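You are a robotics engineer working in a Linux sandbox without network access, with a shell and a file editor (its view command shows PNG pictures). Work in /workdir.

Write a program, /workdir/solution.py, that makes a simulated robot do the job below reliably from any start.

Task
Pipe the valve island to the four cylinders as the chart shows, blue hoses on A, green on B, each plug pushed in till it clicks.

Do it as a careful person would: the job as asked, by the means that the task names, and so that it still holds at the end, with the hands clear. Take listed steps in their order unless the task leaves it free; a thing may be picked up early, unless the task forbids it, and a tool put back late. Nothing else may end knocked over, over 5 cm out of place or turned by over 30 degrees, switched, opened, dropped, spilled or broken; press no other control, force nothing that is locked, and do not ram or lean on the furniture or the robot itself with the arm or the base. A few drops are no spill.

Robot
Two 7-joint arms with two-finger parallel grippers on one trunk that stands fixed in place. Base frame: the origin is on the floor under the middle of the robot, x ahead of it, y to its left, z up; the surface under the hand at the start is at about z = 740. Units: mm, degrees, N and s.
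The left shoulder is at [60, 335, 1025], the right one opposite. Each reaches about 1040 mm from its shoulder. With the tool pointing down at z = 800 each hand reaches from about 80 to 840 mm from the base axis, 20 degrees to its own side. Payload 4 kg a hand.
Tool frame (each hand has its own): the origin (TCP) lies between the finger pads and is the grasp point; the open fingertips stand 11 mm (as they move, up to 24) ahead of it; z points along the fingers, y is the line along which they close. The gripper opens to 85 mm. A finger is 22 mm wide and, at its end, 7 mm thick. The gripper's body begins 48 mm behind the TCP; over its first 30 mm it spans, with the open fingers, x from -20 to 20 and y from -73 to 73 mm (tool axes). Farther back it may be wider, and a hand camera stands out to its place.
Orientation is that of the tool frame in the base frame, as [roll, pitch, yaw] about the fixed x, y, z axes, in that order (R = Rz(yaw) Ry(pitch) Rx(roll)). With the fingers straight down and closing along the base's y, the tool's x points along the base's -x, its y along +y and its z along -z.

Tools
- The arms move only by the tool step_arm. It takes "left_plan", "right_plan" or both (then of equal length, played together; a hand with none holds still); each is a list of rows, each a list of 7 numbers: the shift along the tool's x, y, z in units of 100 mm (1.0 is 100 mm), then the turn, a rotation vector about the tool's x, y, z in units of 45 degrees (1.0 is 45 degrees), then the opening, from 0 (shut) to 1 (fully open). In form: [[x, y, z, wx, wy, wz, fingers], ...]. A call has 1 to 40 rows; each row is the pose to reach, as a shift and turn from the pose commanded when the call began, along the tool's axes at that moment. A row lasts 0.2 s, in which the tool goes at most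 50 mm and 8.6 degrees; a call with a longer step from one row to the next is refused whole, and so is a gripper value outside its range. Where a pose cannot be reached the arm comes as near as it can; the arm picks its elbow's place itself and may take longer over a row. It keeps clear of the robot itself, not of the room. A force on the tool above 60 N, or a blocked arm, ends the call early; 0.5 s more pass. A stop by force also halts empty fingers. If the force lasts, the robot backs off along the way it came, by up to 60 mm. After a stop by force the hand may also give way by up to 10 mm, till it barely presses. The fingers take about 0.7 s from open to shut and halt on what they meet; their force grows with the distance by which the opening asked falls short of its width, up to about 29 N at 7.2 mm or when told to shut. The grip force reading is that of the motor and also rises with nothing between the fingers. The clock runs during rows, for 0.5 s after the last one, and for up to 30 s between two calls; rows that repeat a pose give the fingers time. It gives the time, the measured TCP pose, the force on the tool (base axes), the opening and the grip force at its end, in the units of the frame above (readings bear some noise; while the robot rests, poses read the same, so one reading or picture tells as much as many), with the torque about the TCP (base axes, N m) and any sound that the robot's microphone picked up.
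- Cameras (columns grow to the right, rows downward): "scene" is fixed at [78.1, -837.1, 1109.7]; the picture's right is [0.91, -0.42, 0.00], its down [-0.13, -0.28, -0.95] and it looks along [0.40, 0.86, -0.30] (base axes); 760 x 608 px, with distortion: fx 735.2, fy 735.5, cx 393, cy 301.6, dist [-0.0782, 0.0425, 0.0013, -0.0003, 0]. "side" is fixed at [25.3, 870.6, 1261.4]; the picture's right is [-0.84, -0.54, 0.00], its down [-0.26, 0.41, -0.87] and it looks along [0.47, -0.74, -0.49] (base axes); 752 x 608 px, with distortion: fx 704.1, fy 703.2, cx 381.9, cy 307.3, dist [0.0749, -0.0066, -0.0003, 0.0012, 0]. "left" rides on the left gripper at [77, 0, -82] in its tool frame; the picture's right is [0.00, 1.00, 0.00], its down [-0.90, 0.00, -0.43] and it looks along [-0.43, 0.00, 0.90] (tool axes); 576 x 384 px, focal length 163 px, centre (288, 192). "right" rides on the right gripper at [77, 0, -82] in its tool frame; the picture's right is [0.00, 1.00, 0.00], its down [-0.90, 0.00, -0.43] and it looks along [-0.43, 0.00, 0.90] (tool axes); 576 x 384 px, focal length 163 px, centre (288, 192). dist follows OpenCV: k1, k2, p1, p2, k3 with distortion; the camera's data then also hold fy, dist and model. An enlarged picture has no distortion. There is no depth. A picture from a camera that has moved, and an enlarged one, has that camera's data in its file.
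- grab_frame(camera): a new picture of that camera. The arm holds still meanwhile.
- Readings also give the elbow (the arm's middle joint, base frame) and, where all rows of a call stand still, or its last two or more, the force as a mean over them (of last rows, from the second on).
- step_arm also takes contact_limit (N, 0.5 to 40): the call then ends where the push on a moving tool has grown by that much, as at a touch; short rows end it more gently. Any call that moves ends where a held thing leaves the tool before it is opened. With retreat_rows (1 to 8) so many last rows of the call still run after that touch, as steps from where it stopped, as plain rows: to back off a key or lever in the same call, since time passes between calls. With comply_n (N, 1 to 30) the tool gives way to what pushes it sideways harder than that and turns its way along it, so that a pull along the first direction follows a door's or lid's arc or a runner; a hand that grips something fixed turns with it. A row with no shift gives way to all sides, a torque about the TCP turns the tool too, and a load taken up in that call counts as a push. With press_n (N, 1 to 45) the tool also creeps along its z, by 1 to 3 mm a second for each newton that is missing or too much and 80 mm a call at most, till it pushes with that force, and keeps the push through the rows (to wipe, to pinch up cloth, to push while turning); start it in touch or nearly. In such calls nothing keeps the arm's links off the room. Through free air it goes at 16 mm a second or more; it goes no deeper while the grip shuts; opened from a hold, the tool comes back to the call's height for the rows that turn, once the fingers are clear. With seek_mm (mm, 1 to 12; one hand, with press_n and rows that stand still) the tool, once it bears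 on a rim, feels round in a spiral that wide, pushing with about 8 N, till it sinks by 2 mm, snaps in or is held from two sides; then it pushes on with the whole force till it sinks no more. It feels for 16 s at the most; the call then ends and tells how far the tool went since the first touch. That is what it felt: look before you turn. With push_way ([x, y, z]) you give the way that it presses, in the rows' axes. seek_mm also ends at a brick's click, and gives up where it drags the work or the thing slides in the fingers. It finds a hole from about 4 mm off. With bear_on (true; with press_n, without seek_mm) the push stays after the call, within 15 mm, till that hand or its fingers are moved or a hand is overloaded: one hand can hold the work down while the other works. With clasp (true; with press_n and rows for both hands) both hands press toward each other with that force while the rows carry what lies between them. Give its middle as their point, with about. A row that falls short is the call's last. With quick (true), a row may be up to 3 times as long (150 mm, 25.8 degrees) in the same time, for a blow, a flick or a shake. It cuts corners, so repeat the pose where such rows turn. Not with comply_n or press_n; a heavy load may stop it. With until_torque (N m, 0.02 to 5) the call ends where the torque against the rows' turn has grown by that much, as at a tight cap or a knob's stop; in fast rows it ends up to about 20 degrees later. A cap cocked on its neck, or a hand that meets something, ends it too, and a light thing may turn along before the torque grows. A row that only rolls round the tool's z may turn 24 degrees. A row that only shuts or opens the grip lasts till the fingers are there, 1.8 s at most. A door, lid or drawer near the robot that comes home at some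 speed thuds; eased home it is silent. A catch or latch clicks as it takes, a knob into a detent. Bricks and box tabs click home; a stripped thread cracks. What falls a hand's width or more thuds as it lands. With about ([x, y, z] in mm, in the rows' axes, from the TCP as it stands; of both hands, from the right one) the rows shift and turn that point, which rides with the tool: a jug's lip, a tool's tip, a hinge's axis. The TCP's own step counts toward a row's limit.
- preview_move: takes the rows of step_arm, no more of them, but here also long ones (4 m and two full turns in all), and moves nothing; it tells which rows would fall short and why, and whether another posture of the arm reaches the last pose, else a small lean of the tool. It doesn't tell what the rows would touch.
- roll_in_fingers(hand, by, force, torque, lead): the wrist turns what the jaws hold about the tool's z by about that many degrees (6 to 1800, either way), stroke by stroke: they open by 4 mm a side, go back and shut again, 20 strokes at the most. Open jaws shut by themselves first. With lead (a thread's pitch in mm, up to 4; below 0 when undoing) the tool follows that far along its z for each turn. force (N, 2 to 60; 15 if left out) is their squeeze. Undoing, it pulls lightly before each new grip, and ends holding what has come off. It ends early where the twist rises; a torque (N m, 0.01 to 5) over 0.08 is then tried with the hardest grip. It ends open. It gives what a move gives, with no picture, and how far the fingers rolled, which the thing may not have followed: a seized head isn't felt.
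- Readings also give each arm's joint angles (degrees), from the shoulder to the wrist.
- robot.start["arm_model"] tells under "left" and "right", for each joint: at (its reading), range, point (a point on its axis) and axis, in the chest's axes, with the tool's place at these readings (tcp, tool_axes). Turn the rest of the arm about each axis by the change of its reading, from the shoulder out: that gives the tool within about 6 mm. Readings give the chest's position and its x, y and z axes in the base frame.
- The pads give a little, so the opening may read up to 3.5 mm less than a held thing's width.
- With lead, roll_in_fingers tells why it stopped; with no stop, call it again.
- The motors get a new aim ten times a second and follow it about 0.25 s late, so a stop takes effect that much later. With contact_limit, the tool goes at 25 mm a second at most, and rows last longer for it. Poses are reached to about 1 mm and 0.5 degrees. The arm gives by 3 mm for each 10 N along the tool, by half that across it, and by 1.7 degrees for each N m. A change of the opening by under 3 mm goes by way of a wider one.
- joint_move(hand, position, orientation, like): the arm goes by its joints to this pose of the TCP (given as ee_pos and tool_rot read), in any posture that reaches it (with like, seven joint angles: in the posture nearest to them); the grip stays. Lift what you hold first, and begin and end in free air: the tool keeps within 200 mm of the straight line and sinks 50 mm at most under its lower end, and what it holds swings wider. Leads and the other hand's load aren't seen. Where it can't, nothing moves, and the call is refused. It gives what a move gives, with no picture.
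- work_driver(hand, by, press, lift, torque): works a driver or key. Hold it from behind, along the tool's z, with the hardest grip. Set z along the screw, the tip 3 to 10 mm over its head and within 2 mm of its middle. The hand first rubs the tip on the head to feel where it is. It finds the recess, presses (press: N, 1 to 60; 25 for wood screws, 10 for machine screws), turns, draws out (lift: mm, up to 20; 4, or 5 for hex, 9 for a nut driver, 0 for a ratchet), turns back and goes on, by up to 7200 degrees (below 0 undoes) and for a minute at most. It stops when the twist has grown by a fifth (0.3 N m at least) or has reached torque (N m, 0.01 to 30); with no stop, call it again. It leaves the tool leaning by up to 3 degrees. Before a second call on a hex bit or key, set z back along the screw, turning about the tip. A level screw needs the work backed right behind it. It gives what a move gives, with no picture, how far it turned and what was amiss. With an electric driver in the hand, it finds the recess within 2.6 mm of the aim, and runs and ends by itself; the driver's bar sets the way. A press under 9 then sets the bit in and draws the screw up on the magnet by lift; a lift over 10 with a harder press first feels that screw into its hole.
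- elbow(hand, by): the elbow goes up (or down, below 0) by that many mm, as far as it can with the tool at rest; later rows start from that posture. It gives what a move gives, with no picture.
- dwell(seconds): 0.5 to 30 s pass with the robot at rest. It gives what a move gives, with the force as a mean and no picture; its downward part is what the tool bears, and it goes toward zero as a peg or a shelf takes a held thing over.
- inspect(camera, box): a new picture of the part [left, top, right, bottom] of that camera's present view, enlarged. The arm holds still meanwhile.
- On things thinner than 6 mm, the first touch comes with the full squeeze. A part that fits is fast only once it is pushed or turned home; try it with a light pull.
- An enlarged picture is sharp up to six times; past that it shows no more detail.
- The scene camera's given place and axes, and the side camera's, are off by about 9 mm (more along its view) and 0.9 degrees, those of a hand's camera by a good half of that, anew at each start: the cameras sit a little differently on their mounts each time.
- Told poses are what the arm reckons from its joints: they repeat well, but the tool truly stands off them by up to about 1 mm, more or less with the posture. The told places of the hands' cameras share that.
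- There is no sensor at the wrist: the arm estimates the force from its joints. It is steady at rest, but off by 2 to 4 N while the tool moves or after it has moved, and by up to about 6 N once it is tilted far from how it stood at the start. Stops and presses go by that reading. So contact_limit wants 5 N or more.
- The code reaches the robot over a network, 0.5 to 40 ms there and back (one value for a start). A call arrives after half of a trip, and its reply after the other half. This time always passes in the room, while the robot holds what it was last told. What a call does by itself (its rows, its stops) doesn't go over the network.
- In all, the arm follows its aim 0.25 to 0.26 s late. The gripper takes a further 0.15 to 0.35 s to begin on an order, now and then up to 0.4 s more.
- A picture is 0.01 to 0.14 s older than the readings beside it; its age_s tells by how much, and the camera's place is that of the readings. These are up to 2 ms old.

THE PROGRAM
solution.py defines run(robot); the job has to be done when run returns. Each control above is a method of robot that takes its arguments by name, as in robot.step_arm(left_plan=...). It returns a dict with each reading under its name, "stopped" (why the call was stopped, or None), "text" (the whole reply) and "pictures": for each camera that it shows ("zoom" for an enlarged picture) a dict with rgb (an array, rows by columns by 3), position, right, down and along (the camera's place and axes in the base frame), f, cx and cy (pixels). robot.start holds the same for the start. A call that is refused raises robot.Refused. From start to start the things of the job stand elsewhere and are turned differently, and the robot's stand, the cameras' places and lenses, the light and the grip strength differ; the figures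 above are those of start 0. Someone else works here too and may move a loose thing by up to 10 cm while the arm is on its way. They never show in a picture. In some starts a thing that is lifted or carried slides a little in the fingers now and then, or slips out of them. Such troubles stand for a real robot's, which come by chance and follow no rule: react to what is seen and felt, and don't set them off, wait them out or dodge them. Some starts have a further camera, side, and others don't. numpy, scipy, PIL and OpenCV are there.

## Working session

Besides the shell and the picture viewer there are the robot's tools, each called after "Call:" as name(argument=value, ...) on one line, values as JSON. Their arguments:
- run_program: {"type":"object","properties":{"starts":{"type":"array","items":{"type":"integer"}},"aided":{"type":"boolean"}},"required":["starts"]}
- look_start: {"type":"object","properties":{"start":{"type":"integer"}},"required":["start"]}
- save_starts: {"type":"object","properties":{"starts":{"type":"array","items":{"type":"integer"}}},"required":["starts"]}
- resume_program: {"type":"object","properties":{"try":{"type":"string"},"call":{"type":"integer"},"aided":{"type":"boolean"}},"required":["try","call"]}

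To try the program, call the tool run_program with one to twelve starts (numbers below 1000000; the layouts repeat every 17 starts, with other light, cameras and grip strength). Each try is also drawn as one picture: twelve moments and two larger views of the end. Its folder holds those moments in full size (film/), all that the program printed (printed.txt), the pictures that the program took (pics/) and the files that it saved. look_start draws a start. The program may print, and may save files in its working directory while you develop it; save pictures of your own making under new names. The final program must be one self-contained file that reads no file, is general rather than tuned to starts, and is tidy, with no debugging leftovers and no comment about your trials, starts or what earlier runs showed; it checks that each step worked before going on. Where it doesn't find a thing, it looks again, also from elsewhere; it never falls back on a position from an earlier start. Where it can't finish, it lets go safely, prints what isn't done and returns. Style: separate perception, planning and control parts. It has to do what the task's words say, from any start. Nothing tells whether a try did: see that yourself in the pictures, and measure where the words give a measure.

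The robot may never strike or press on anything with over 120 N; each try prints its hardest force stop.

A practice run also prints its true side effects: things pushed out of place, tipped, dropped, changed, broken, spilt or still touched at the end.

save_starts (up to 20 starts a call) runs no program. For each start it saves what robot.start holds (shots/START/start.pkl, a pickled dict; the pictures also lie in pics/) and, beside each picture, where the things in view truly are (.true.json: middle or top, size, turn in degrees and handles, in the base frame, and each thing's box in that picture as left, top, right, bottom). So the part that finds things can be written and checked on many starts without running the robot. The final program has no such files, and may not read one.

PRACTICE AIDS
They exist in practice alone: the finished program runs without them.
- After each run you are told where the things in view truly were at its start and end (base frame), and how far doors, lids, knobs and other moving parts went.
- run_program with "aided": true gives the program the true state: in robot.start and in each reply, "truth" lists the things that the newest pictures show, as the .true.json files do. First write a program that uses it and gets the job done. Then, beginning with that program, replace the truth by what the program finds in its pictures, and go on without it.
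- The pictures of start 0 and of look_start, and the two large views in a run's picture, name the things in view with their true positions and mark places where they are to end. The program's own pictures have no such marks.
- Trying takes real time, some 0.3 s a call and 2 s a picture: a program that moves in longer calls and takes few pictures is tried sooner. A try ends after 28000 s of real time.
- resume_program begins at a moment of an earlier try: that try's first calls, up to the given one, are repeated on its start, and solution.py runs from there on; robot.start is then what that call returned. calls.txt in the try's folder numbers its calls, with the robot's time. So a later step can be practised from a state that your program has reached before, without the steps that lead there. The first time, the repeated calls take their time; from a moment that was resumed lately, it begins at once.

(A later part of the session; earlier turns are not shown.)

Call:
run_program(starts=[3009,3010,3011,3012,3013,3014,3015,3016,3017,3018,3019,3020])

```text
start 3009: the program ran to its end; ended at 1010 s after 673 calls; force stops 0; side effects: none; picture: runs/027_start3009/film.png
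truly, at the start (base frame, mm): blue air hose middle [398.0, 330.0, 743.0]; blue hose plug middle [399.0, 514.0, 747.0], turned 3.0 degrees; blue hose plug middle [346.0, 153.0, 747.0], turned -14.0 degrees; green air hose middle [389.0, 310.0, 745.0]; green hose plug middle [334.0, 488.0, 747.0], turned 16.0 degrees; green hose plug middle [411.0, 125.0, 747.0], turned 8.0 degrees; blue air hose middle [448.0, 266.0, 743.0]; blue hose plug middle [436.0, 453.0, 747.0], turned 0.0 degrees; blue hose plug middle [436.0, 80.0, 747.0], turned 0.0 degrees; green air hose middle [519.0, 251.0, 743.0]; green hose plug middle [541.0, 436.0, 747.0], turned -18.0 degrees; green hose plug middle [483.0, 67.0, 747.0], turned -9.0 degrees; blue air hose middle [318.0, -58.0, 743.0]; blue hose plug middle [289.0, 127.0, 747.0], turned 3.0 degrees; blue hose plug middle [326.0, -245.0, 747.0], turned 6.0 degrees; green air hose middle [371.0, -146.0, 743.0]
truly, at the end (base frame, mm): blue air hose middle [426.0, 194.0, 777.0]; blue hose plug middle [526.0, 243.0, 786.0], turned -90.0 degrees; blue hose plug middle [526.0, 145.0, 786.0], turned 90.0 degrees; green air hose middle [428.0, 169.0, 773.0]; green hose plug middle [526.0, 213.0, 786.0], turned -90.0 degrees; green hose plug middle [526.0, 115.0, 786.0], turned 90.0 degrees; blue air hose middle [450.0, 207.0, 773.0]; blue hose plug middle [526.0, 330.0, 786.0], turned -90.0 degrees; blue hose plug middle [526.0, 85.0, 786.0], turned 90.0 degrees; green air hose middle [450.0, 179.0, 770.0]; green hose plug middle [526.0, 300.0, 786.0], turned -89.0 degrees; green hose plug middle [526.0, 56.0, 786.0], turned 88.0 degrees; blue air hose middle [429.0, -97.0, 772.0]; blue hose plug middle [526.0, -35.0, 786.0],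 turned -90.0 degrees; blue hose plug middle [526.0, -133.0, 786.0], turned 90.0 degrees; green air hose middle [427.0, -114.0, 769.0]

start 3010: the program ran to its end; ended at 1121 s after 739 calls; force stops 0; side effects: none; picture: runs/027_start3010/film.png
truly, at the start (base frame, mm): blue air hose middle [406.0, 288.0, 743.0]; blue hose plug middle [381.0, 473.0, 747.0], turned 4.0 degrees; blue hose plug middle [408.0, 101.0, 747.0], turned 4.0 degrees; green air hose middle [466.0, 250.0, 743.0]; green hose plug middle [454.0, 437.0, 747.0], turned 0.0 degrees; green hose plug middle [452.0, 64.0, 747.0], turned 0.0 degrees; blue air hose middle [497.0, 312.0, 743.0]; blue hose plug middle [484.0, 499.0, 747.0], turned 0.0 degrees; blue hose plug middle [486.0, 126.0, 747.0], turned 0.0 degrees; green air hose middle [565.0, 266.0, 743.0]; green hose plug middle [584.0, 452.0, 747.0], turned -10.0 degrees; green hose plug middle [522.0, 84.0, 747.0], turned -9.0 degrees; blue air hose middle [543.0, -263.0, 743.0]; blue hose plug middle [561.0, -78.0, 747.0], turned -11.0 degrees; blue hose plug middle [497.0, -443.0, 747.0], turned -12.0 degrees; green air hose middle [579.0, -129.0, 743.0]
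truly, at the end (base frame, mm): blue air hose middle [477.0, 194.0, 772.0]; blue hose plug middle [576.0, 243.0, 786.0], turned -90.0 degrees; blue hose plug middle [576.0, 145.0, 786.0], turned 90.0 degrees; green air hose middle [477.0, 166.0, 770.0]; green hose plug middle [576.0, 213.0, 786.0], turned -90.0 degrees; green hose plug middle [576.0, 115.0, 786.0], turned 91.0 degrees; blue air hose middle [501.0, 207.0, 772.0]; blue hose plug middle [576.0, 330.0, 786.0], turned -90.0 degrees; blue hose plug middle [576.0, 85.0, 786.0], turned 90.0 degrees; green air hose middle [500.0, 177.0, 773.0]; green hose plug middle [576.0, 300.0, 786.0], turned -89.0 degrees; green hose plug middle [576.0, 55.0, 786.0], turned 90.0 degrees; blue air hose middle [501.0, -99.0, 773.0]; blue hose plug middle [576.0, 25.0, 786.0], turned -89.0 degrees; blue hose plug middle [576.0, -220.0, 786.0], turned 89.0 degrees; green air hose middle [502.0, -128.0, 770.0]

start 3011: the program ran to its end; ended at 863 s after 611 calls; force stops 0; side effects: none; picture: runs/027_start3011/film.png
truly, at the start (base frame, mm): blue air hose middle [450.0, 245.0, 743.0]; blue hose plug middle [420.0, 429.0, 747.0], turned 6.0 degrees; blue hose plug middle [456.0, 58.0, 747.0], turned 6.0 degrees; green air hose middle [408.0, 125.0, 743.0]; green hose plug middle [396.0, 311.0, 747.0], turned 0.0 degrees; green hose plug middle [395.0, -62.0, 747.0], turned 0.0 degrees; blue air hose middle [616.0, 266.0, 743.0]; blue hose plug middle [596.0, 453.0, 747.0], turned 0.0 degrees; blue hose plug middle [626.0, 79.0, 747.0], turned 7.0 degrees; green air hose middle [603.0, 229.0, 745.0]; green hose plug middle [669.0, 404.0, 747.0], turned -34.0 degrees; green hose plug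 middle [571.0, 45.0, 747.0], turned 6.0 degrees; blue air hose middle [426.0, -137.0, 745.0]; blue hose plug middle [385.0, 46.0, 747.0], turned 11.0 degrees; blue hose plug middle [448.0, -323.0, 747.0], turned 12.0 degrees; green air hose middle [495.0, -259.0, 743.0]
truly, at the end (base frame, mm): blue air hose middle [528.0, 146.0, 770.0]; blue hose plug middle [626.0, 194.0, 786.0], turned -92.0 degrees; blue hose plug middle [626.0, 95.0, 786.0], turned 91.0 degrees; green air hose middle [527.0, 115.0, 772.0]; green hose plug middle [626.0, 163.0, 786.0], turned -90.0 degrees; green hose plug middle [626.0, 65.0, 786.0], turned 91.0 degrees; blue air hose middle [550.0, 157.0, 773.0]; blue hose plug middle [626.0, 280.0, 786.0], turned -90.0 degrees; blue hose plug middle [626.0, 35.0, 786.0], turned 90.0 degrees; green air hose middle [603.0, 112.0, 803.0]; green hose plug middle [626.0, 250.0, 786.0], turned -90.0 degrees; green hose plug middle [626.0, 5.0, 786.0], turned 90.0 degrees; blue air hose middle [529.0, -134.0, 769.0]; blue hose plug middle [626.0, -85.0, 786.0], turned -88.0 degrees; blue hose plug middle [626.0, -183.0, 786.0], turned 88.0 degrees; green air hose middle [528.0, -164.0, 767.0]

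start 3012: the program ran to its end; ended at 835 s after 587 calls; force stops 0; side effects: none; picture: runs/027_start3012/film.png
truly, at the start (base frame, mm): blue air hose middle [343.0, 209.0, 745.0]; blue hose plug middle [327.0, 392.0, 747.0], turned 6.0 degrees; blue hose plug middle [308.0, 27.0, 747.0], turned -11.0 degrees; green air hose middle [327.0, 111.0, 743.0]; green hose plug middle [289.0, 292.0, 747.0], turned 8.0 degrees; green hose plug middle [319.0, -73.0, 747.0], turned -6.0 degrees; blue air hose middle [406.0, 226.0, 743.0]; blue hose plug middle [372.0, 410.0, 747.0], turned 7.0 degrees; blue hose plug middle [417.0, 39.0, 747.0], turned 7.0 degrees; green air hose middle [465.0, 238.0, 743.0]; green hose plug middle [419.0, 420.0, 747.0], turned 10.0 degrees; green hose plug middle [487.0, 53.0, 747.0], turned 10.0 degrees; blue air hose middle [338.0, -249.0, 743.0]; blue hose plug middle [335.0, -62.0, 747.0], turned -4.0 degrees; blue hose plug middle [318.0, -435.0, 747.0], turned -3.0 degrees; green air hose middle [379.0, -190.0, 743.0]
truly, at the end (base frame, mm): blue air hose middle [427.0, 145.0, 771.0]; blue hose plug middle [526.0, 193.0, 786.0], turned -90.0 degrees; blue hose plug middle [526.0, 95.0, 786.0], turned 90.0 degrees; green air hose middle [426.0, 116.0, 780.0]; green hose plug middle [526.0, 163.0, 786.0], turned -92.0 degrees; green hose plug middle [526.0, 65.0, 786.0], turned 92.0 degrees; blue air hose middle [450.0, 157.0, 774.0]; blue hose plug middle [526.0, 280.0, 786.0], turned -90.0 degrees; blue hose plug middle [526.0, 35.0, 786.0], turned 90.0 degrees; green air hose middle [451.0, 128.0, 771.0]; green hose plug middle [526.0, 250.0, 786.0], turned -89.0 degrees; green hose plug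 middle [526.0, 5.0, 786.0], turned 90.0 degrees; blue air hose middle [427.0, -134.0, 776.0]; blue hose plug middle [526.0, -85.0, 786.0], turned -90.0 degrees; blue hose plug middle [527.0, -183.0, 786.0], turned 90.0 degrees; green air hose middle [426.0, -163.0, 775.0]

start 3013: the program ran to its end; ended at 855 s after 596 calls; force stops 0; side effects: none; picture: runs/027_start3013/film.png
truly, at the start (base frame, mm): blue air hose middle [394.0, 332.0, 743.0]; blue hose plug middle [399.0, 519.0, 747.0], turned -6.0 degrees; blue hose plug middle [366.0, 148.0, 747.0], turned -5.0 degrees; green air hose middle [348.0, 246.0, 743.0]; green hose plug middle [349.0, 430.0, 747.0], turned 1.0 degrees; green hose plug middle [297.0, 69.0, 747.0], turned -16.0 degrees; blue air hose middle [443.0, 249.0, 743.0]; blue hose plug middle [440.0, 435.0, 747.0], turned -3.0 degrees; blue hose plug middle [422.0, 63.0, 747.0], turned -3.0 degrees; green air hose middle [524.0, 275.0, 743.0]; green hose plug middle [523.0, 462.0, 747.0], turned -4.0 degrees; green hose plug middle [500.0, 90.0, 747.0], turned -4.0 degrees; blue air hose middle [384.0, -120.0, 743.0]; blue hose plug middle [376.0, 67.0, 747.0], turned -1.0 degrees; blue hose plug middle [368.0, -306.0, 747.0], turned -1.0 degrees; green air hose middle [500.0, -248.0, 745.0]
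truly, at the end (base frame, mm): blue air hose middle [427.0, 195.0, 771.0]; blue hose plug middle [526.0, 243.0, 786.0], turned -90.0 degrees; blue hose plug middle [526.0, 145.0, 786.0], turned 90.0 degrees; green air hose middle [427.0, 166.0, 773.0]; green hose plug middle [526.0, 213.0, 786.0], turned -90.0 degrees; green hose plug middle [526.0, 115.0, 786.0], turned 91.0 degrees; blue air hose middle [450.0, 207.0, 774.0]; blue hose plug middle [526.0, 330.0, 786.0], turned -90.0 degrees; blue hose plug middle [526.0, 85.0, 786.0], turned 90.0 degrees; green air hose middle [450.0, 178.0, 771.0]; green hose plug middle [526.0, 300.0, 786.0], turned -89.0 degrees; green hose plug middle [526.0, 56.0, 786.0], turned 88.0 degrees; blue air hose middle [429.0, -85.0, 766.0]; blue hose plug middle [526.0, -35.0, 786.0], turned -90.0 degrees; blue hose plug middle [526.0, -133.0, 786.0], turned 89.0 degrees; green air hose middle [430.0, -113.0, 770.0]

start 3014: the program ran to its end; ended at 834 s after 575 calls; force stops 0; side effects: none; picture: runs/027_start3014/film.png
truly, at the start (base frame, mm): blue air hose middle [480.0, 157.0, 743.0]; blue hose plug middle [466.0, 344.0, 747.0], turned 1.0 degrees; blue hose plug middle [470.0, -29.0, 747.0], turned 1.0 degrees; green air hose middle [548.0, 218.0, 743.0]; green hose plug middle [557.0, 402.0, 747.0], turned 0.0 degrees; green hose plug middle [485.0, 46.0, 747.0], turned -21.0 degrees; blue air hose middle [589.0, 153.0, 745.0]; blue hose plug middle [548.0, 331.0, 747.0], turned 20.0 degrees; blue hose plug middle [567.0, -30.0, 747.0], turned -9.0 degrees; green air hose middle [660.0, 218.0, 743.0]; green hose plug middle [660.0, 405.0, 747.0], turned -4.0 degrees; green hose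 plug middle [636.0, 33.0, 747.0], turned -4.0 degrees; blue air hose middle [502.0, -224.0, 743.0]; blue hose plug middle [518.0, -38.0, 747.0], turned -9.0 degrees; blue hose plug middle [462.0, -407.0, 747.0], turned -9.0 degrees; green air hose middle [546.0, -290.0, 743.0]
truly, at the end (base frame, mm): blue air hose middle [577.0, 96.0, 773.0]; blue hose plug middle [676.0, 143.0, 786.0], turned -91.0 degrees; blue hose plug middle [676.0, 45.0, 786.0], turned 90.0 degrees; green air hose middle [577.0, 67.0, 771.0]; green hose plug middle [676.0, 113.0, 786.0], turned -91.0 degrees; green hose plug middle [676.0, 15.0, 786.0], turned 90.0 degrees; blue air hose middle [600.0, 107.0, 774.0]; blue hose plug middle [676.0, 230.0, 786.0], turned -90.0 degrees; blue hose plug middle [676.0, -15.0, 786.0], turned 90.0 degrees; green air hose middle [601.0, 77.0, 772.0]; green hose plug middle [676.0, 200.0, 786.0], turned -90.0 degrees; green hose plug middle [676.0, -45.0, 786.0], turned 91.0 degrees; blue air hose middle [578.0, -187.0, 769.0]; blue hose plug middle [676.0, -135.0, 786.0], turned -91.0 degrees; blue hose plug middle [676.0, -233.0, 786.0], turned 91.0 degrees; green air hose middle [577.0, -214.0, 771.0]

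start 3015: the program ran to its end; ended at 943 s after 642 calls; force stops 0; side effects: none; picture: runs/027_start3015/film.png
truly, at the start (base frame, mm): blue air hose middle [284.0, 124.0, 743.0]; blue hose plug middle [270.0, 311.0, 747.0], turned 1.0 degrees; blue hose plug middle [274.0, -62.0, 747.0], turned 1.0 degrees; green air hose middle [342.0, 132.0, 743.0]; green hose plug middle [312.0, 316.0, 747.0], turned 6.0 degrees; green hose plug middle [348.0, -55.0, 747.0], turned 6.0 degrees; blue air hose middle [396.0, 123.0, 743.0]; blue hose plug middle [384.0, 310.0, 747.0], turned 0.0 degrees; blue hose plug middle [384.0, -63.0, 747.0], turned 0.0 degrees; green air hose middle [461.0, 115.0, 743.0]; green hose plug middle [443.0, 301.0, 747.0], turned 2.0 degrees; green hose plug middle [454.0, -72.0, 747.0], turned 2.0 degrees; blue air hose middle [309.0, -368.0, 745.0]; blue hose plug middle [361.0, -190.0, 747.0], turned -34.0 degrees; blue hose plug middle [283.0, -555.0, 747.0], turned -1.0 degrees; green air hose middle [305.0, -309.0, 745.0]
truly, at the end (base frame, mm): blue air hose middle [377.0, 45.0, 773.0]; blue hose plug middle [476.0, 93.0, 786.0], turned -90.0 degrees; blue hose plug middle [476.0, -5.0, 786.0], turned 90.0 degrees; green air hose middle [377.0, 17.0, 771.0]; green hose plug middle [476.0, 63.0, 786.0], turned -90.0 degrees; green hose plug middle [476.0, -35.0, 786.0], turned 91.0 degrees; blue air hose middle [400.0, 58.0, 774.0]; blue hose plug middle [476.0, 180.0, 786.0], turned -90.0 degrees; blue hose plug middle [476.0, -65.0, 786.0], turned 90.0 degrees; green air hose middle [400.0, 27.0, 771.0]; green hose plug middle [476.0, 150.0, 786.0], turned -89.0 degrees; green hose plug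 middle [477.0, -95.0, 786.0], turned 90.0 degrees; blue air hose middle [379.0, -246.0, 771.0]; blue hose plug middle [476.0, -185.0, 786.0], turned 90.0 degrees; blue hose plug middle [477.0, -283.0, 786.0], turned -90.0 degrees; green air hose middle [379.0, -258.0, 772.0]

start 3016: the program ran to its end; ended at 1035 s after 696 calls; force stops 0; side effects: none; picture: runs/027_start3016/film.png
truly, at the start (base frame, mm): blue air hose middle [539.0, 339.0, 743.0]; blue hose plug middle [536.0, 526.0, 747.0], turned -3.0 degrees; blue hose plug middle [519.0, 154.0, 747.0], turned -2.0 degrees; green air hose middle [505.0, 277.0, 743.0]; green hose plug middle [509.0, 464.0, 747.0], turned -5.0 degrees; green hose plug middle [477.0, 93.0, 747.0], turned -5.0 degrees; blue air hose middle [589.0, 249.0, 743.0]; blue hose plug middle [568.0, 435.0, 747.0], turned 3.0 degrees; blue hose plug middle [587.0, 62.0, 747.0], turned 3.0 degrees; green air hose middle [656.0, 301.0, 743.0]; green hose plug middle [652.0, 487.0, 747.0], turned -2.0 degrees; green hose plug middle [636.0, 115.0, 747.0], turned -2.0 degrees; blue air hose middle [504.0, -219.0, 743.0]; blue hose plug middle [488.0, -33.0, 747.0], turned 1.0 degrees; blue hose plug middle [496.0, -406.0, 747.0], turned 1.0 degrees; green air hose middle [595.0, -263.0, 743.0]
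truly, at the end (base frame, mm): blue air hose middle [577.0, 196.0, 771.0]; blue hose plug middle [676.0, 243.0, 786.0], turned -90.0 degrees; blue hose plug middle [676.0, 145.0, 786.0], turned 90.0 degrees; green air hose middle [577.0, 165.0, 773.0]; green hose plug middle [676.0, 213.0, 786.0], turned -90.0 degrees; green hose plug middle [676.0, 115.0, 786.0], turned 91.0 degrees; blue air hose middle [600.0, 206.0, 774.0]; blue hose plug middle [676.0, 330.0, 786.0], turned -90.0 degrees; blue hose plug middle [676.0, 85.0, 786.0], turned 90.0 degrees; green air hose middle [600.0, 177.0, 772.0]; green hose plug middle [676.0, 300.0, 786.0], turned -89.0 degrees; green hose plug middle [676.0, 55.0, 786.0], turned 90.0 degrees; blue air hose middle [577.0, -84.0, 774.0]; blue hose plug middle [676.0, -35.0, 786.0], turned -90.0 degrees; blue hose plug middle [676.0, -133.0, 786.0], turned 90.0 degrees; green air hose middle [600.0, -126.0, 774.0]

start 3017: the program ran to its end; ended at 796 s after 558 calls; force stops 0; side effects: none; picture: runs/027_start3017/film.png
truly, at the start (base frame, mm): blue air hose middle [330.0, 256.0, 743.0]; blue hose plug middle [292.0, 439.0, 747.0], turned 8.0 degrees; blue hose plug middle [343.0, 69.0, 747.0], turned 8.0 degrees; green air hose middle [446.0, 339.0, 743.0]; green hose plug middle [452.0, 526.0, 747.0], turned -6.0 degrees; green hose plug middle [415.0, 155.0, 747.0], turned -6.0 degrees; blue air hose middle [524.0, 306.0, 743.0]; blue hose plug middle [518.0, 493.0, 747.0], turned -2.0 degrees; blue hose plug middle [506.0, 120.0, 747.0], turned -2.0 degrees; green air hose middle [478.0, 265.0, 743.0]; green hose plug middle [462.0, 452.0, 747.0], turned 2.0 degrees; green hose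 plug middle [468.0, 78.0, 747.0], turned 1.0 degrees; blue air hose middle [350.0, -219.0, 743.0]; blue hose plug middle [354.0, -32.0, 747.0], turned -5.0 degrees; blue hose plug middle [322.0, -403.0, 747.0], turned -5.0 degrees; green air hose middle [409.0, -153.0, 743.0]
truly, at the end (base frame, mm): blue air hose middle [427.0, 194.0, 775.0]; blue hose plug middle [526.0, 243.0, 786.0], turned -90.0 degrees; blue hose plug middle [526.0, 145.0, 786.0], turned 90.0 degrees; green air hose middle [427.0, 164.0, 776.0]; green hose plug middle [526.0, 213.0, 786.0], turned 91.0 degrees; green hose plug middle [526.0, 115.0, 786.0], turned -91.0 degrees; blue air hose middle [451.0, 207.0, 773.0]; blue hose plug middle [526.0, 330.0, 786.0], turned -90.0 degrees; blue hose plug middle [526.0, 85.0, 786.0], turned 90.0 degrees; green air hose middle [450.0, 178.0, 774.0]; green hose plug middle [526.0, 300.0, 786.0], turned -90.0 degrees; green hose plug middle [526.0, 55.0, 786.0], turned 89.0 degrees; blue air hose middle [427.0, -84.0, 772.0]; blue hose plug middle [526.0, -35.0, 786.0], turned -90.0 degrees; blue hose plug middle [527.0, -133.0, 786.0], turned 90.0 degrees; green air hose middle [428.0, -113.0, 768.0]

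start 3018: the program ran to its end; ended at 853 s after 579 calls; force stops 0; side effects: none; picture: runs/027_start3018/film.png
truly, at the start (base frame, mm): blue air hose middle [444.0, 383.0, 743.0]; blue hose plug middle [450.0, 569.0, 747.0], turned 1.0 degrees; blue hose plug middle [411.0, 200.0, 747.0], turned -1.0 degrees; green air hose middle [466.0, 312.0, 745.0]; green hose plug middle [412.0, 485.0, 747.0], turned 22.0 degrees; green hose plug middle [443.0, 134.0, 747.0], turned -14.0 degrees; blue air hose middle [574.0, 372.0, 747.0]; blue hose plug middle [566.0, 560.0, 747.0], turned -1.0 degrees; blue hose plug middle [568.0, 184.0, 747.0], turned 7.0 degrees; green air hose middle [553.0, 313.0, 743.0]; green hose plug middle [536.0, 499.0, 747.0], turned -5.0 degrees; green hose plug middle [565.0, 125.0, 747.0], turned 8.0 degrees; blue air hose middle [458.0, -202.0, 743.0]; blue hose plug middle [427.0, -18.0, 747.0], turned 6.0 degrees; blue hose plug middle [466.0, -389.0, 747.0], turned 6.0 degrees; green air hose middle [389.0, -127.0, 743.0]
truly, at the end (base frame, mm): blue air hose middle [476.0, 244.0, 777.0]; blue hose plug middle [576.0, 293.0, 786.0], turned -90.0 degrees; blue hose plug middle [576.0, 195.0, 786.0], turned 90.0 degrees; green air hose middle [477.0, 221.0, 775.0]; green hose plug middle [576.0, 263.0, 786.0], turned -90.0 degrees; green hose plug middle [576.0, 165.0, 786.0], turned 91.0 degrees; blue air hose middle [496.0, 257.0, 776.0]; blue hose plug middle [576.0, 380.0, 786.0], turned 91.0 degrees; blue hose plug middle [576.0, 135.0, 786.0], turned -96.0 degrees; green air hose middle [500.0, 228.0, 773.0]; green hose plug middle [576.0, 350.0, 786.0], turned -90.0 degrees; green hose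 plug middle [576.0, 106.0, 786.0], turned 88.0 degrees; blue air hose middle [477.0, -34.0, 772.0]; blue hose plug middle [576.0, 15.0, 786.0], turned -90.0 degrees; blue hose plug middle [576.0, -83.0, 786.0], turned 90.0 degrees; green air hose middle [477.0, -64.0, 773.0]

start 3019: the program ran to its end; ended at 823 s after 571 calls; force stops 0; side effects: none; picture: runs/027_start3019/film.png
truly, at the start (base frame, mm): blue air hose middle [493.0, 184.0, 745.0]; blue hose plug middle [559.0, 359.0, 747.0], turned -34.0 degrees; blue hose plug middle [440.0, 3.0, 747.0], turned -10.0 degrees; green air hose middle [497.0, 249.0, 743.0]; green hose plug middle [449.0, 428.0, 747.0], turned 7.0 degrees; green hose plug middle [523.0, 64.0, 747.0], turned 10.0 degrees; blue air hose middle [575.0, 293.0, 743.0]; blue hose plug middle [557.0, 479.0, 747.0], turned 2.0 degrees; blue hose plug middle [568.0, 106.0, 747.0], turned 2.0 degrees; green air hose middle [673.0, 315.0, 743.0]; green hose plug middle [656.0, 501.0, 747.0], turned 2.0 degrees; green hose plug middle [666.0, 128.0, 747.0], turned 2.0 degrees; blue air hose middle [501.0, -124.0, 744.0]; blue hose plug middle [479.0, 61.0, 747.0], turned 3.0 degrees; blue hose plug middle [500.0, -311.0, 747.0], turned 3.0 degrees; green air hose middle [515.0, -198.0, 743.0]
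truly, at the end (base frame, mm): blue air hose middle [577.0, 196.0, 771.0]; blue hose plug middle [676.0, 244.0, 786.0], turned -91.0 degrees; blue hose plug middle [676.0, 145.0, 786.0], turned 90.0 degrees; green air hose middle [577.0, 167.0, 772.0]; green hose plug middle [676.0, 213.0, 786.0], turned -91.0 degrees; green hose plug middle [676.0, 115.0, 786.0], turned 90.0 degrees; blue air hose middle [600.0, 207.0, 774.0]; blue hose plug middle [676.0, 330.0, 786.0], turned -90.0 degrees; blue hose plug middle [676.0, 85.0, 786.0], turned 90.0 degrees; green air hose middle [600.0, 178.0, 771.0]; green hose plug middle [676.0, 300.0, 786.0], turned -90.0 degrees; green hose plug middle [676.0, 56.0, 786.0], turned 89.0 degrees; blue air hose middle [578.0, -85.0, 769.0]; blue hose plug middle [676.0, -35.0, 786.0], turned -90.0 degrees; blue hose plug middle [677.0, -133.0, 786.0], turned 90.0 degrees; green air hose middle [577.0, -113.0, 771.0]

start 3020: the program ran to its end; ended at 873 s after 610 calls; force stops 0; side effects: none; picture: runs/027_start3020/film.png
truly, at the start (base frame, mm): blue air hose middle [434.0, 325.0, 745.0]; blue hose plug middle [400.0, 509.0, 747.0], turned -1.0 degrees; blue hose plug middle [468.0, 139.0, 747.0], turned 15.0 degrees; green air hose middle [317.0, 277.0, 743.0]; green hose plug middle [265.0, 457.0, 747.0], turned 12.0 degrees; green hose plug middle [345.0, 93.0, 747.0], turned 13.0 degrees; blue air hose middle [389.0, 303.0, 743.0]; blue hose plug middle [363.0, 488.0, 747.0], turned 4.0 degrees; blue hose plug middle [392.0, 116.0, 747.0], turned 5.0 degrees; green air hose middle [452.0, 261.0, 743.0]; green hose plug middle [488.0, 444.0, 747.0], turned -24.0 degrees; green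 hose plug middle [430.0, 74.0, 747.0], turned 2.0 degrees; blue air hose middle [291.0, -177.0, 745.0]; blue hose plug middle [218.0, -11.0, 747.0], turned 28.0 degrees; blue hose plug middle [292.0, -358.0, 747.0], turned -6.0 degrees; green air hose middle [274.0, -83.0, 743.0]
truly, at the end (base frame, mm): blue air hose middle [397.0, 208.0, 777.0]; blue hose plug middle [476.0, 330.0, 786.0], turned -90.0 degrees; blue hose plug middle [476.0, 85.0, 786.0], turned 89.0 degrees; green air hose middle [376.0, 167.0, 776.0]; green hose plug middle [476.0, 213.0, 786.0], turned -90.0 degrees; green hose plug middle [476.0, 115.0, 786.0], turned 90.0 degrees; blue air hose middle [378.0, 197.0, 769.0]; blue hose plug middle [476.0, 244.0, 786.0], turned -91.0 degrees; blue hose plug middle [476.0, 145.0, 786.0], turned 90.0 degrees; green air hose middle [399.0, 178.0, 775.0]; green hose plug middle [476.0, 300.0, 786.0], turned -89.0 degrees; green hose plug middle [476.0, 55.0, 786.0], turned 89.0 degrees; blue air hose middle [378.0, -83.0, 770.0]; blue hose plug middle [476.0, -34.0, 786.0], turned -91.0 degrees; blue hose plug middle [476.0, -133.0, 786.0], turned 90.0 degrees; green air hose middle [378.0, -111.0, 772.0]
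```

```bash
cd /workdir; cat runs/027_start*/printed.txt; cat verify.py; python3 verify.py 027
```

```text
# verify.py RUN -> tmp/v0.png, v1.png: per try the last overview and the four closing close-ups
from off import *
import json
rows=[]
for d in sorted(glob.glob('runs/%s_*'%sys.argv[1])):
    P=sorted(glob.glob(d+'/pics/*_zoom.png'),key=lambda p:int(p.split('/')[-1].split('_')[0]))
    J=[json.load(open(p[:-3]+'json')) for p in P]; rd=lambda p:cv2.imread(p)[:,:,::-1]
    wide=[p for p,j in zip(P,J) if abs(j['f']-326)<25][-1]
    last=sorted(zip(P[-4:],J[-4:]),key=lambda x:x[1]['position'][1])
    rows.append(np.hstack([txt(rd(wide)[70:340,130:].copy(),d[5:])]+[cv2.resize(rd(p)[:,40:536],(349,270),interpolation=cv2.INTER_AREA) for p,_ in last]))
for k in range(0,len(rows),6): tile(rows[k:k+6],1,'tmp/v%d.png'%(k//6))
```

View /workdir/tmp/v0.png

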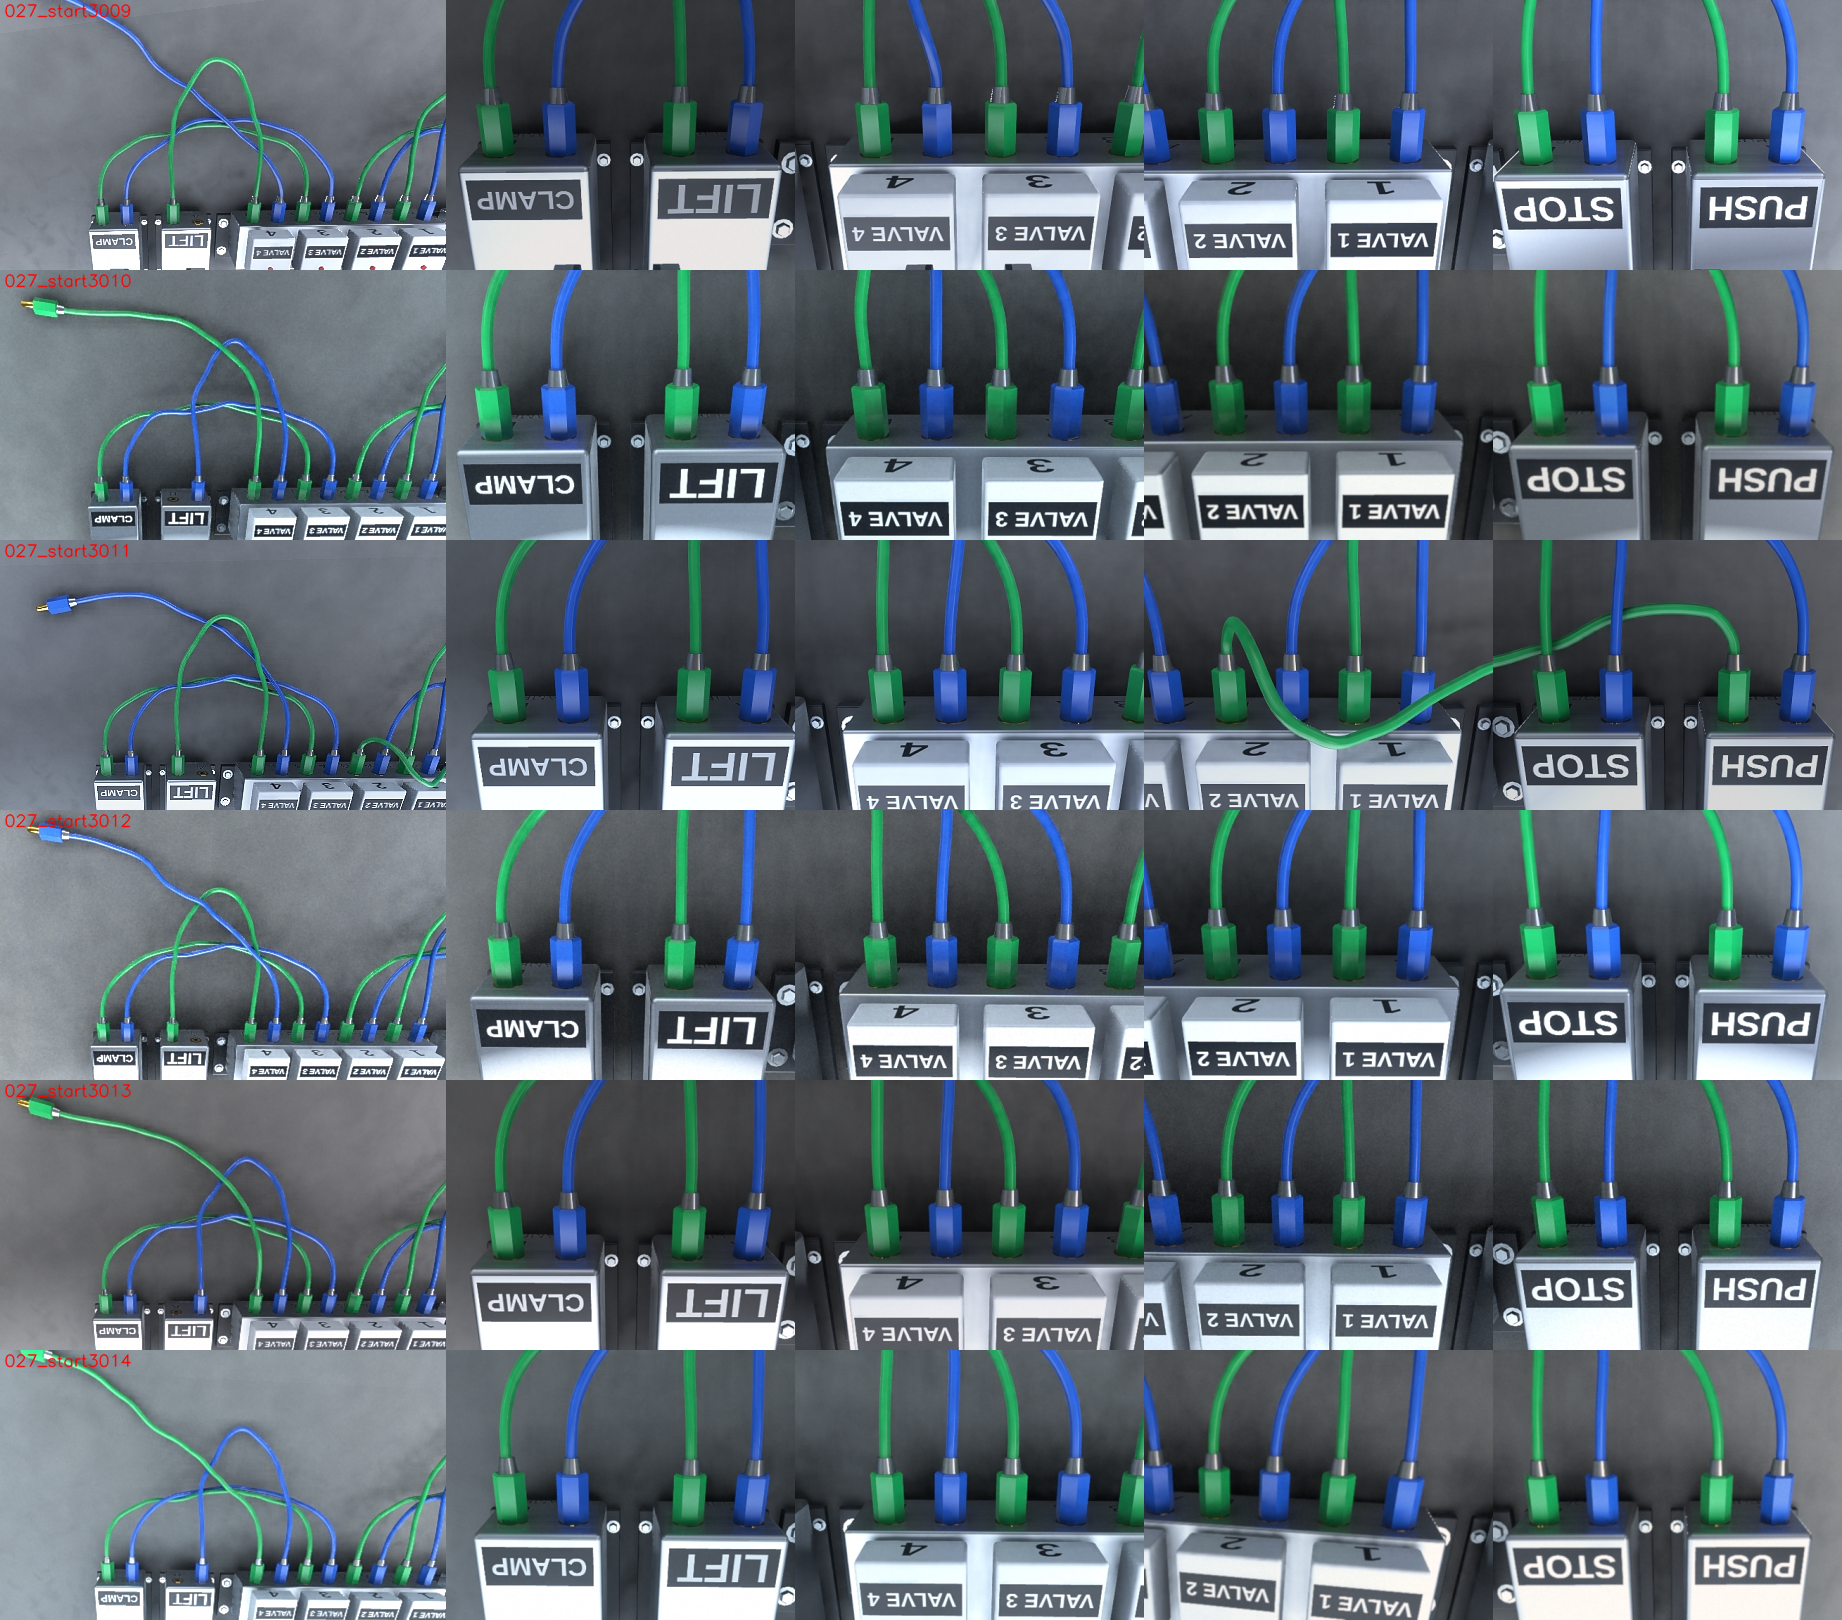

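View /workdir/tmp/v1.png

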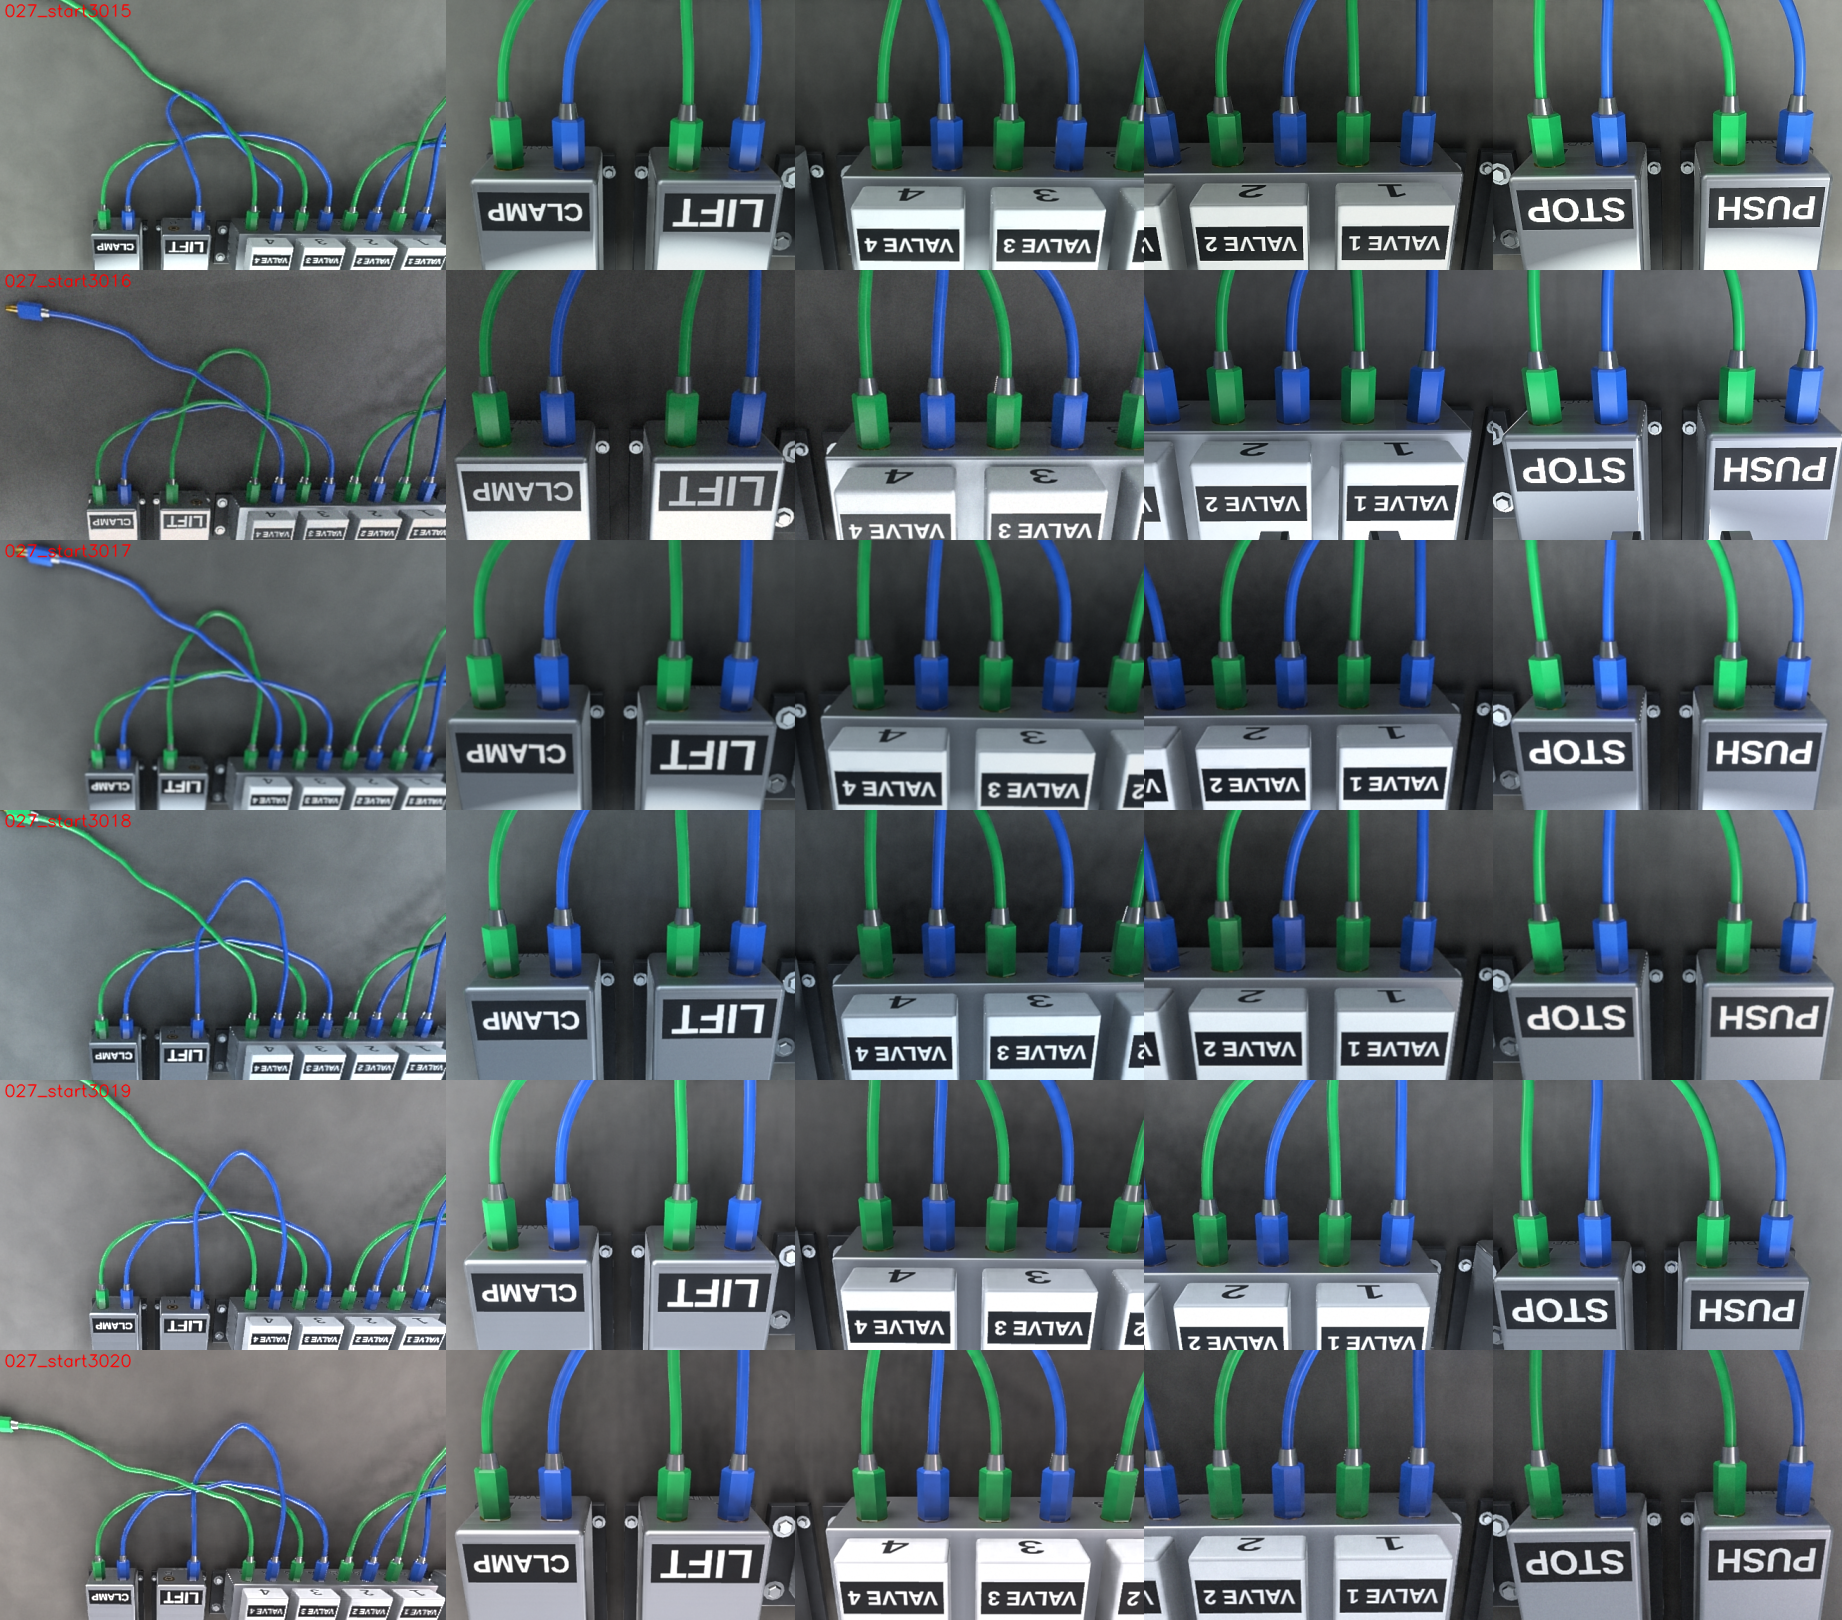

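```bash
cd /workdir; ls runs/027_start3011/film; md5sum solution.py
```

```text
00_0s.png
01_53s.png
02_78s.png
03_128s.png
04_162s.png
05_225s.png
06_280s.png
07_388s.png
08_483s.png
09_665s.png
10_779s.png
11_863s.png
b08a0e727cde4d46e8335579e367b669  solution.py
```

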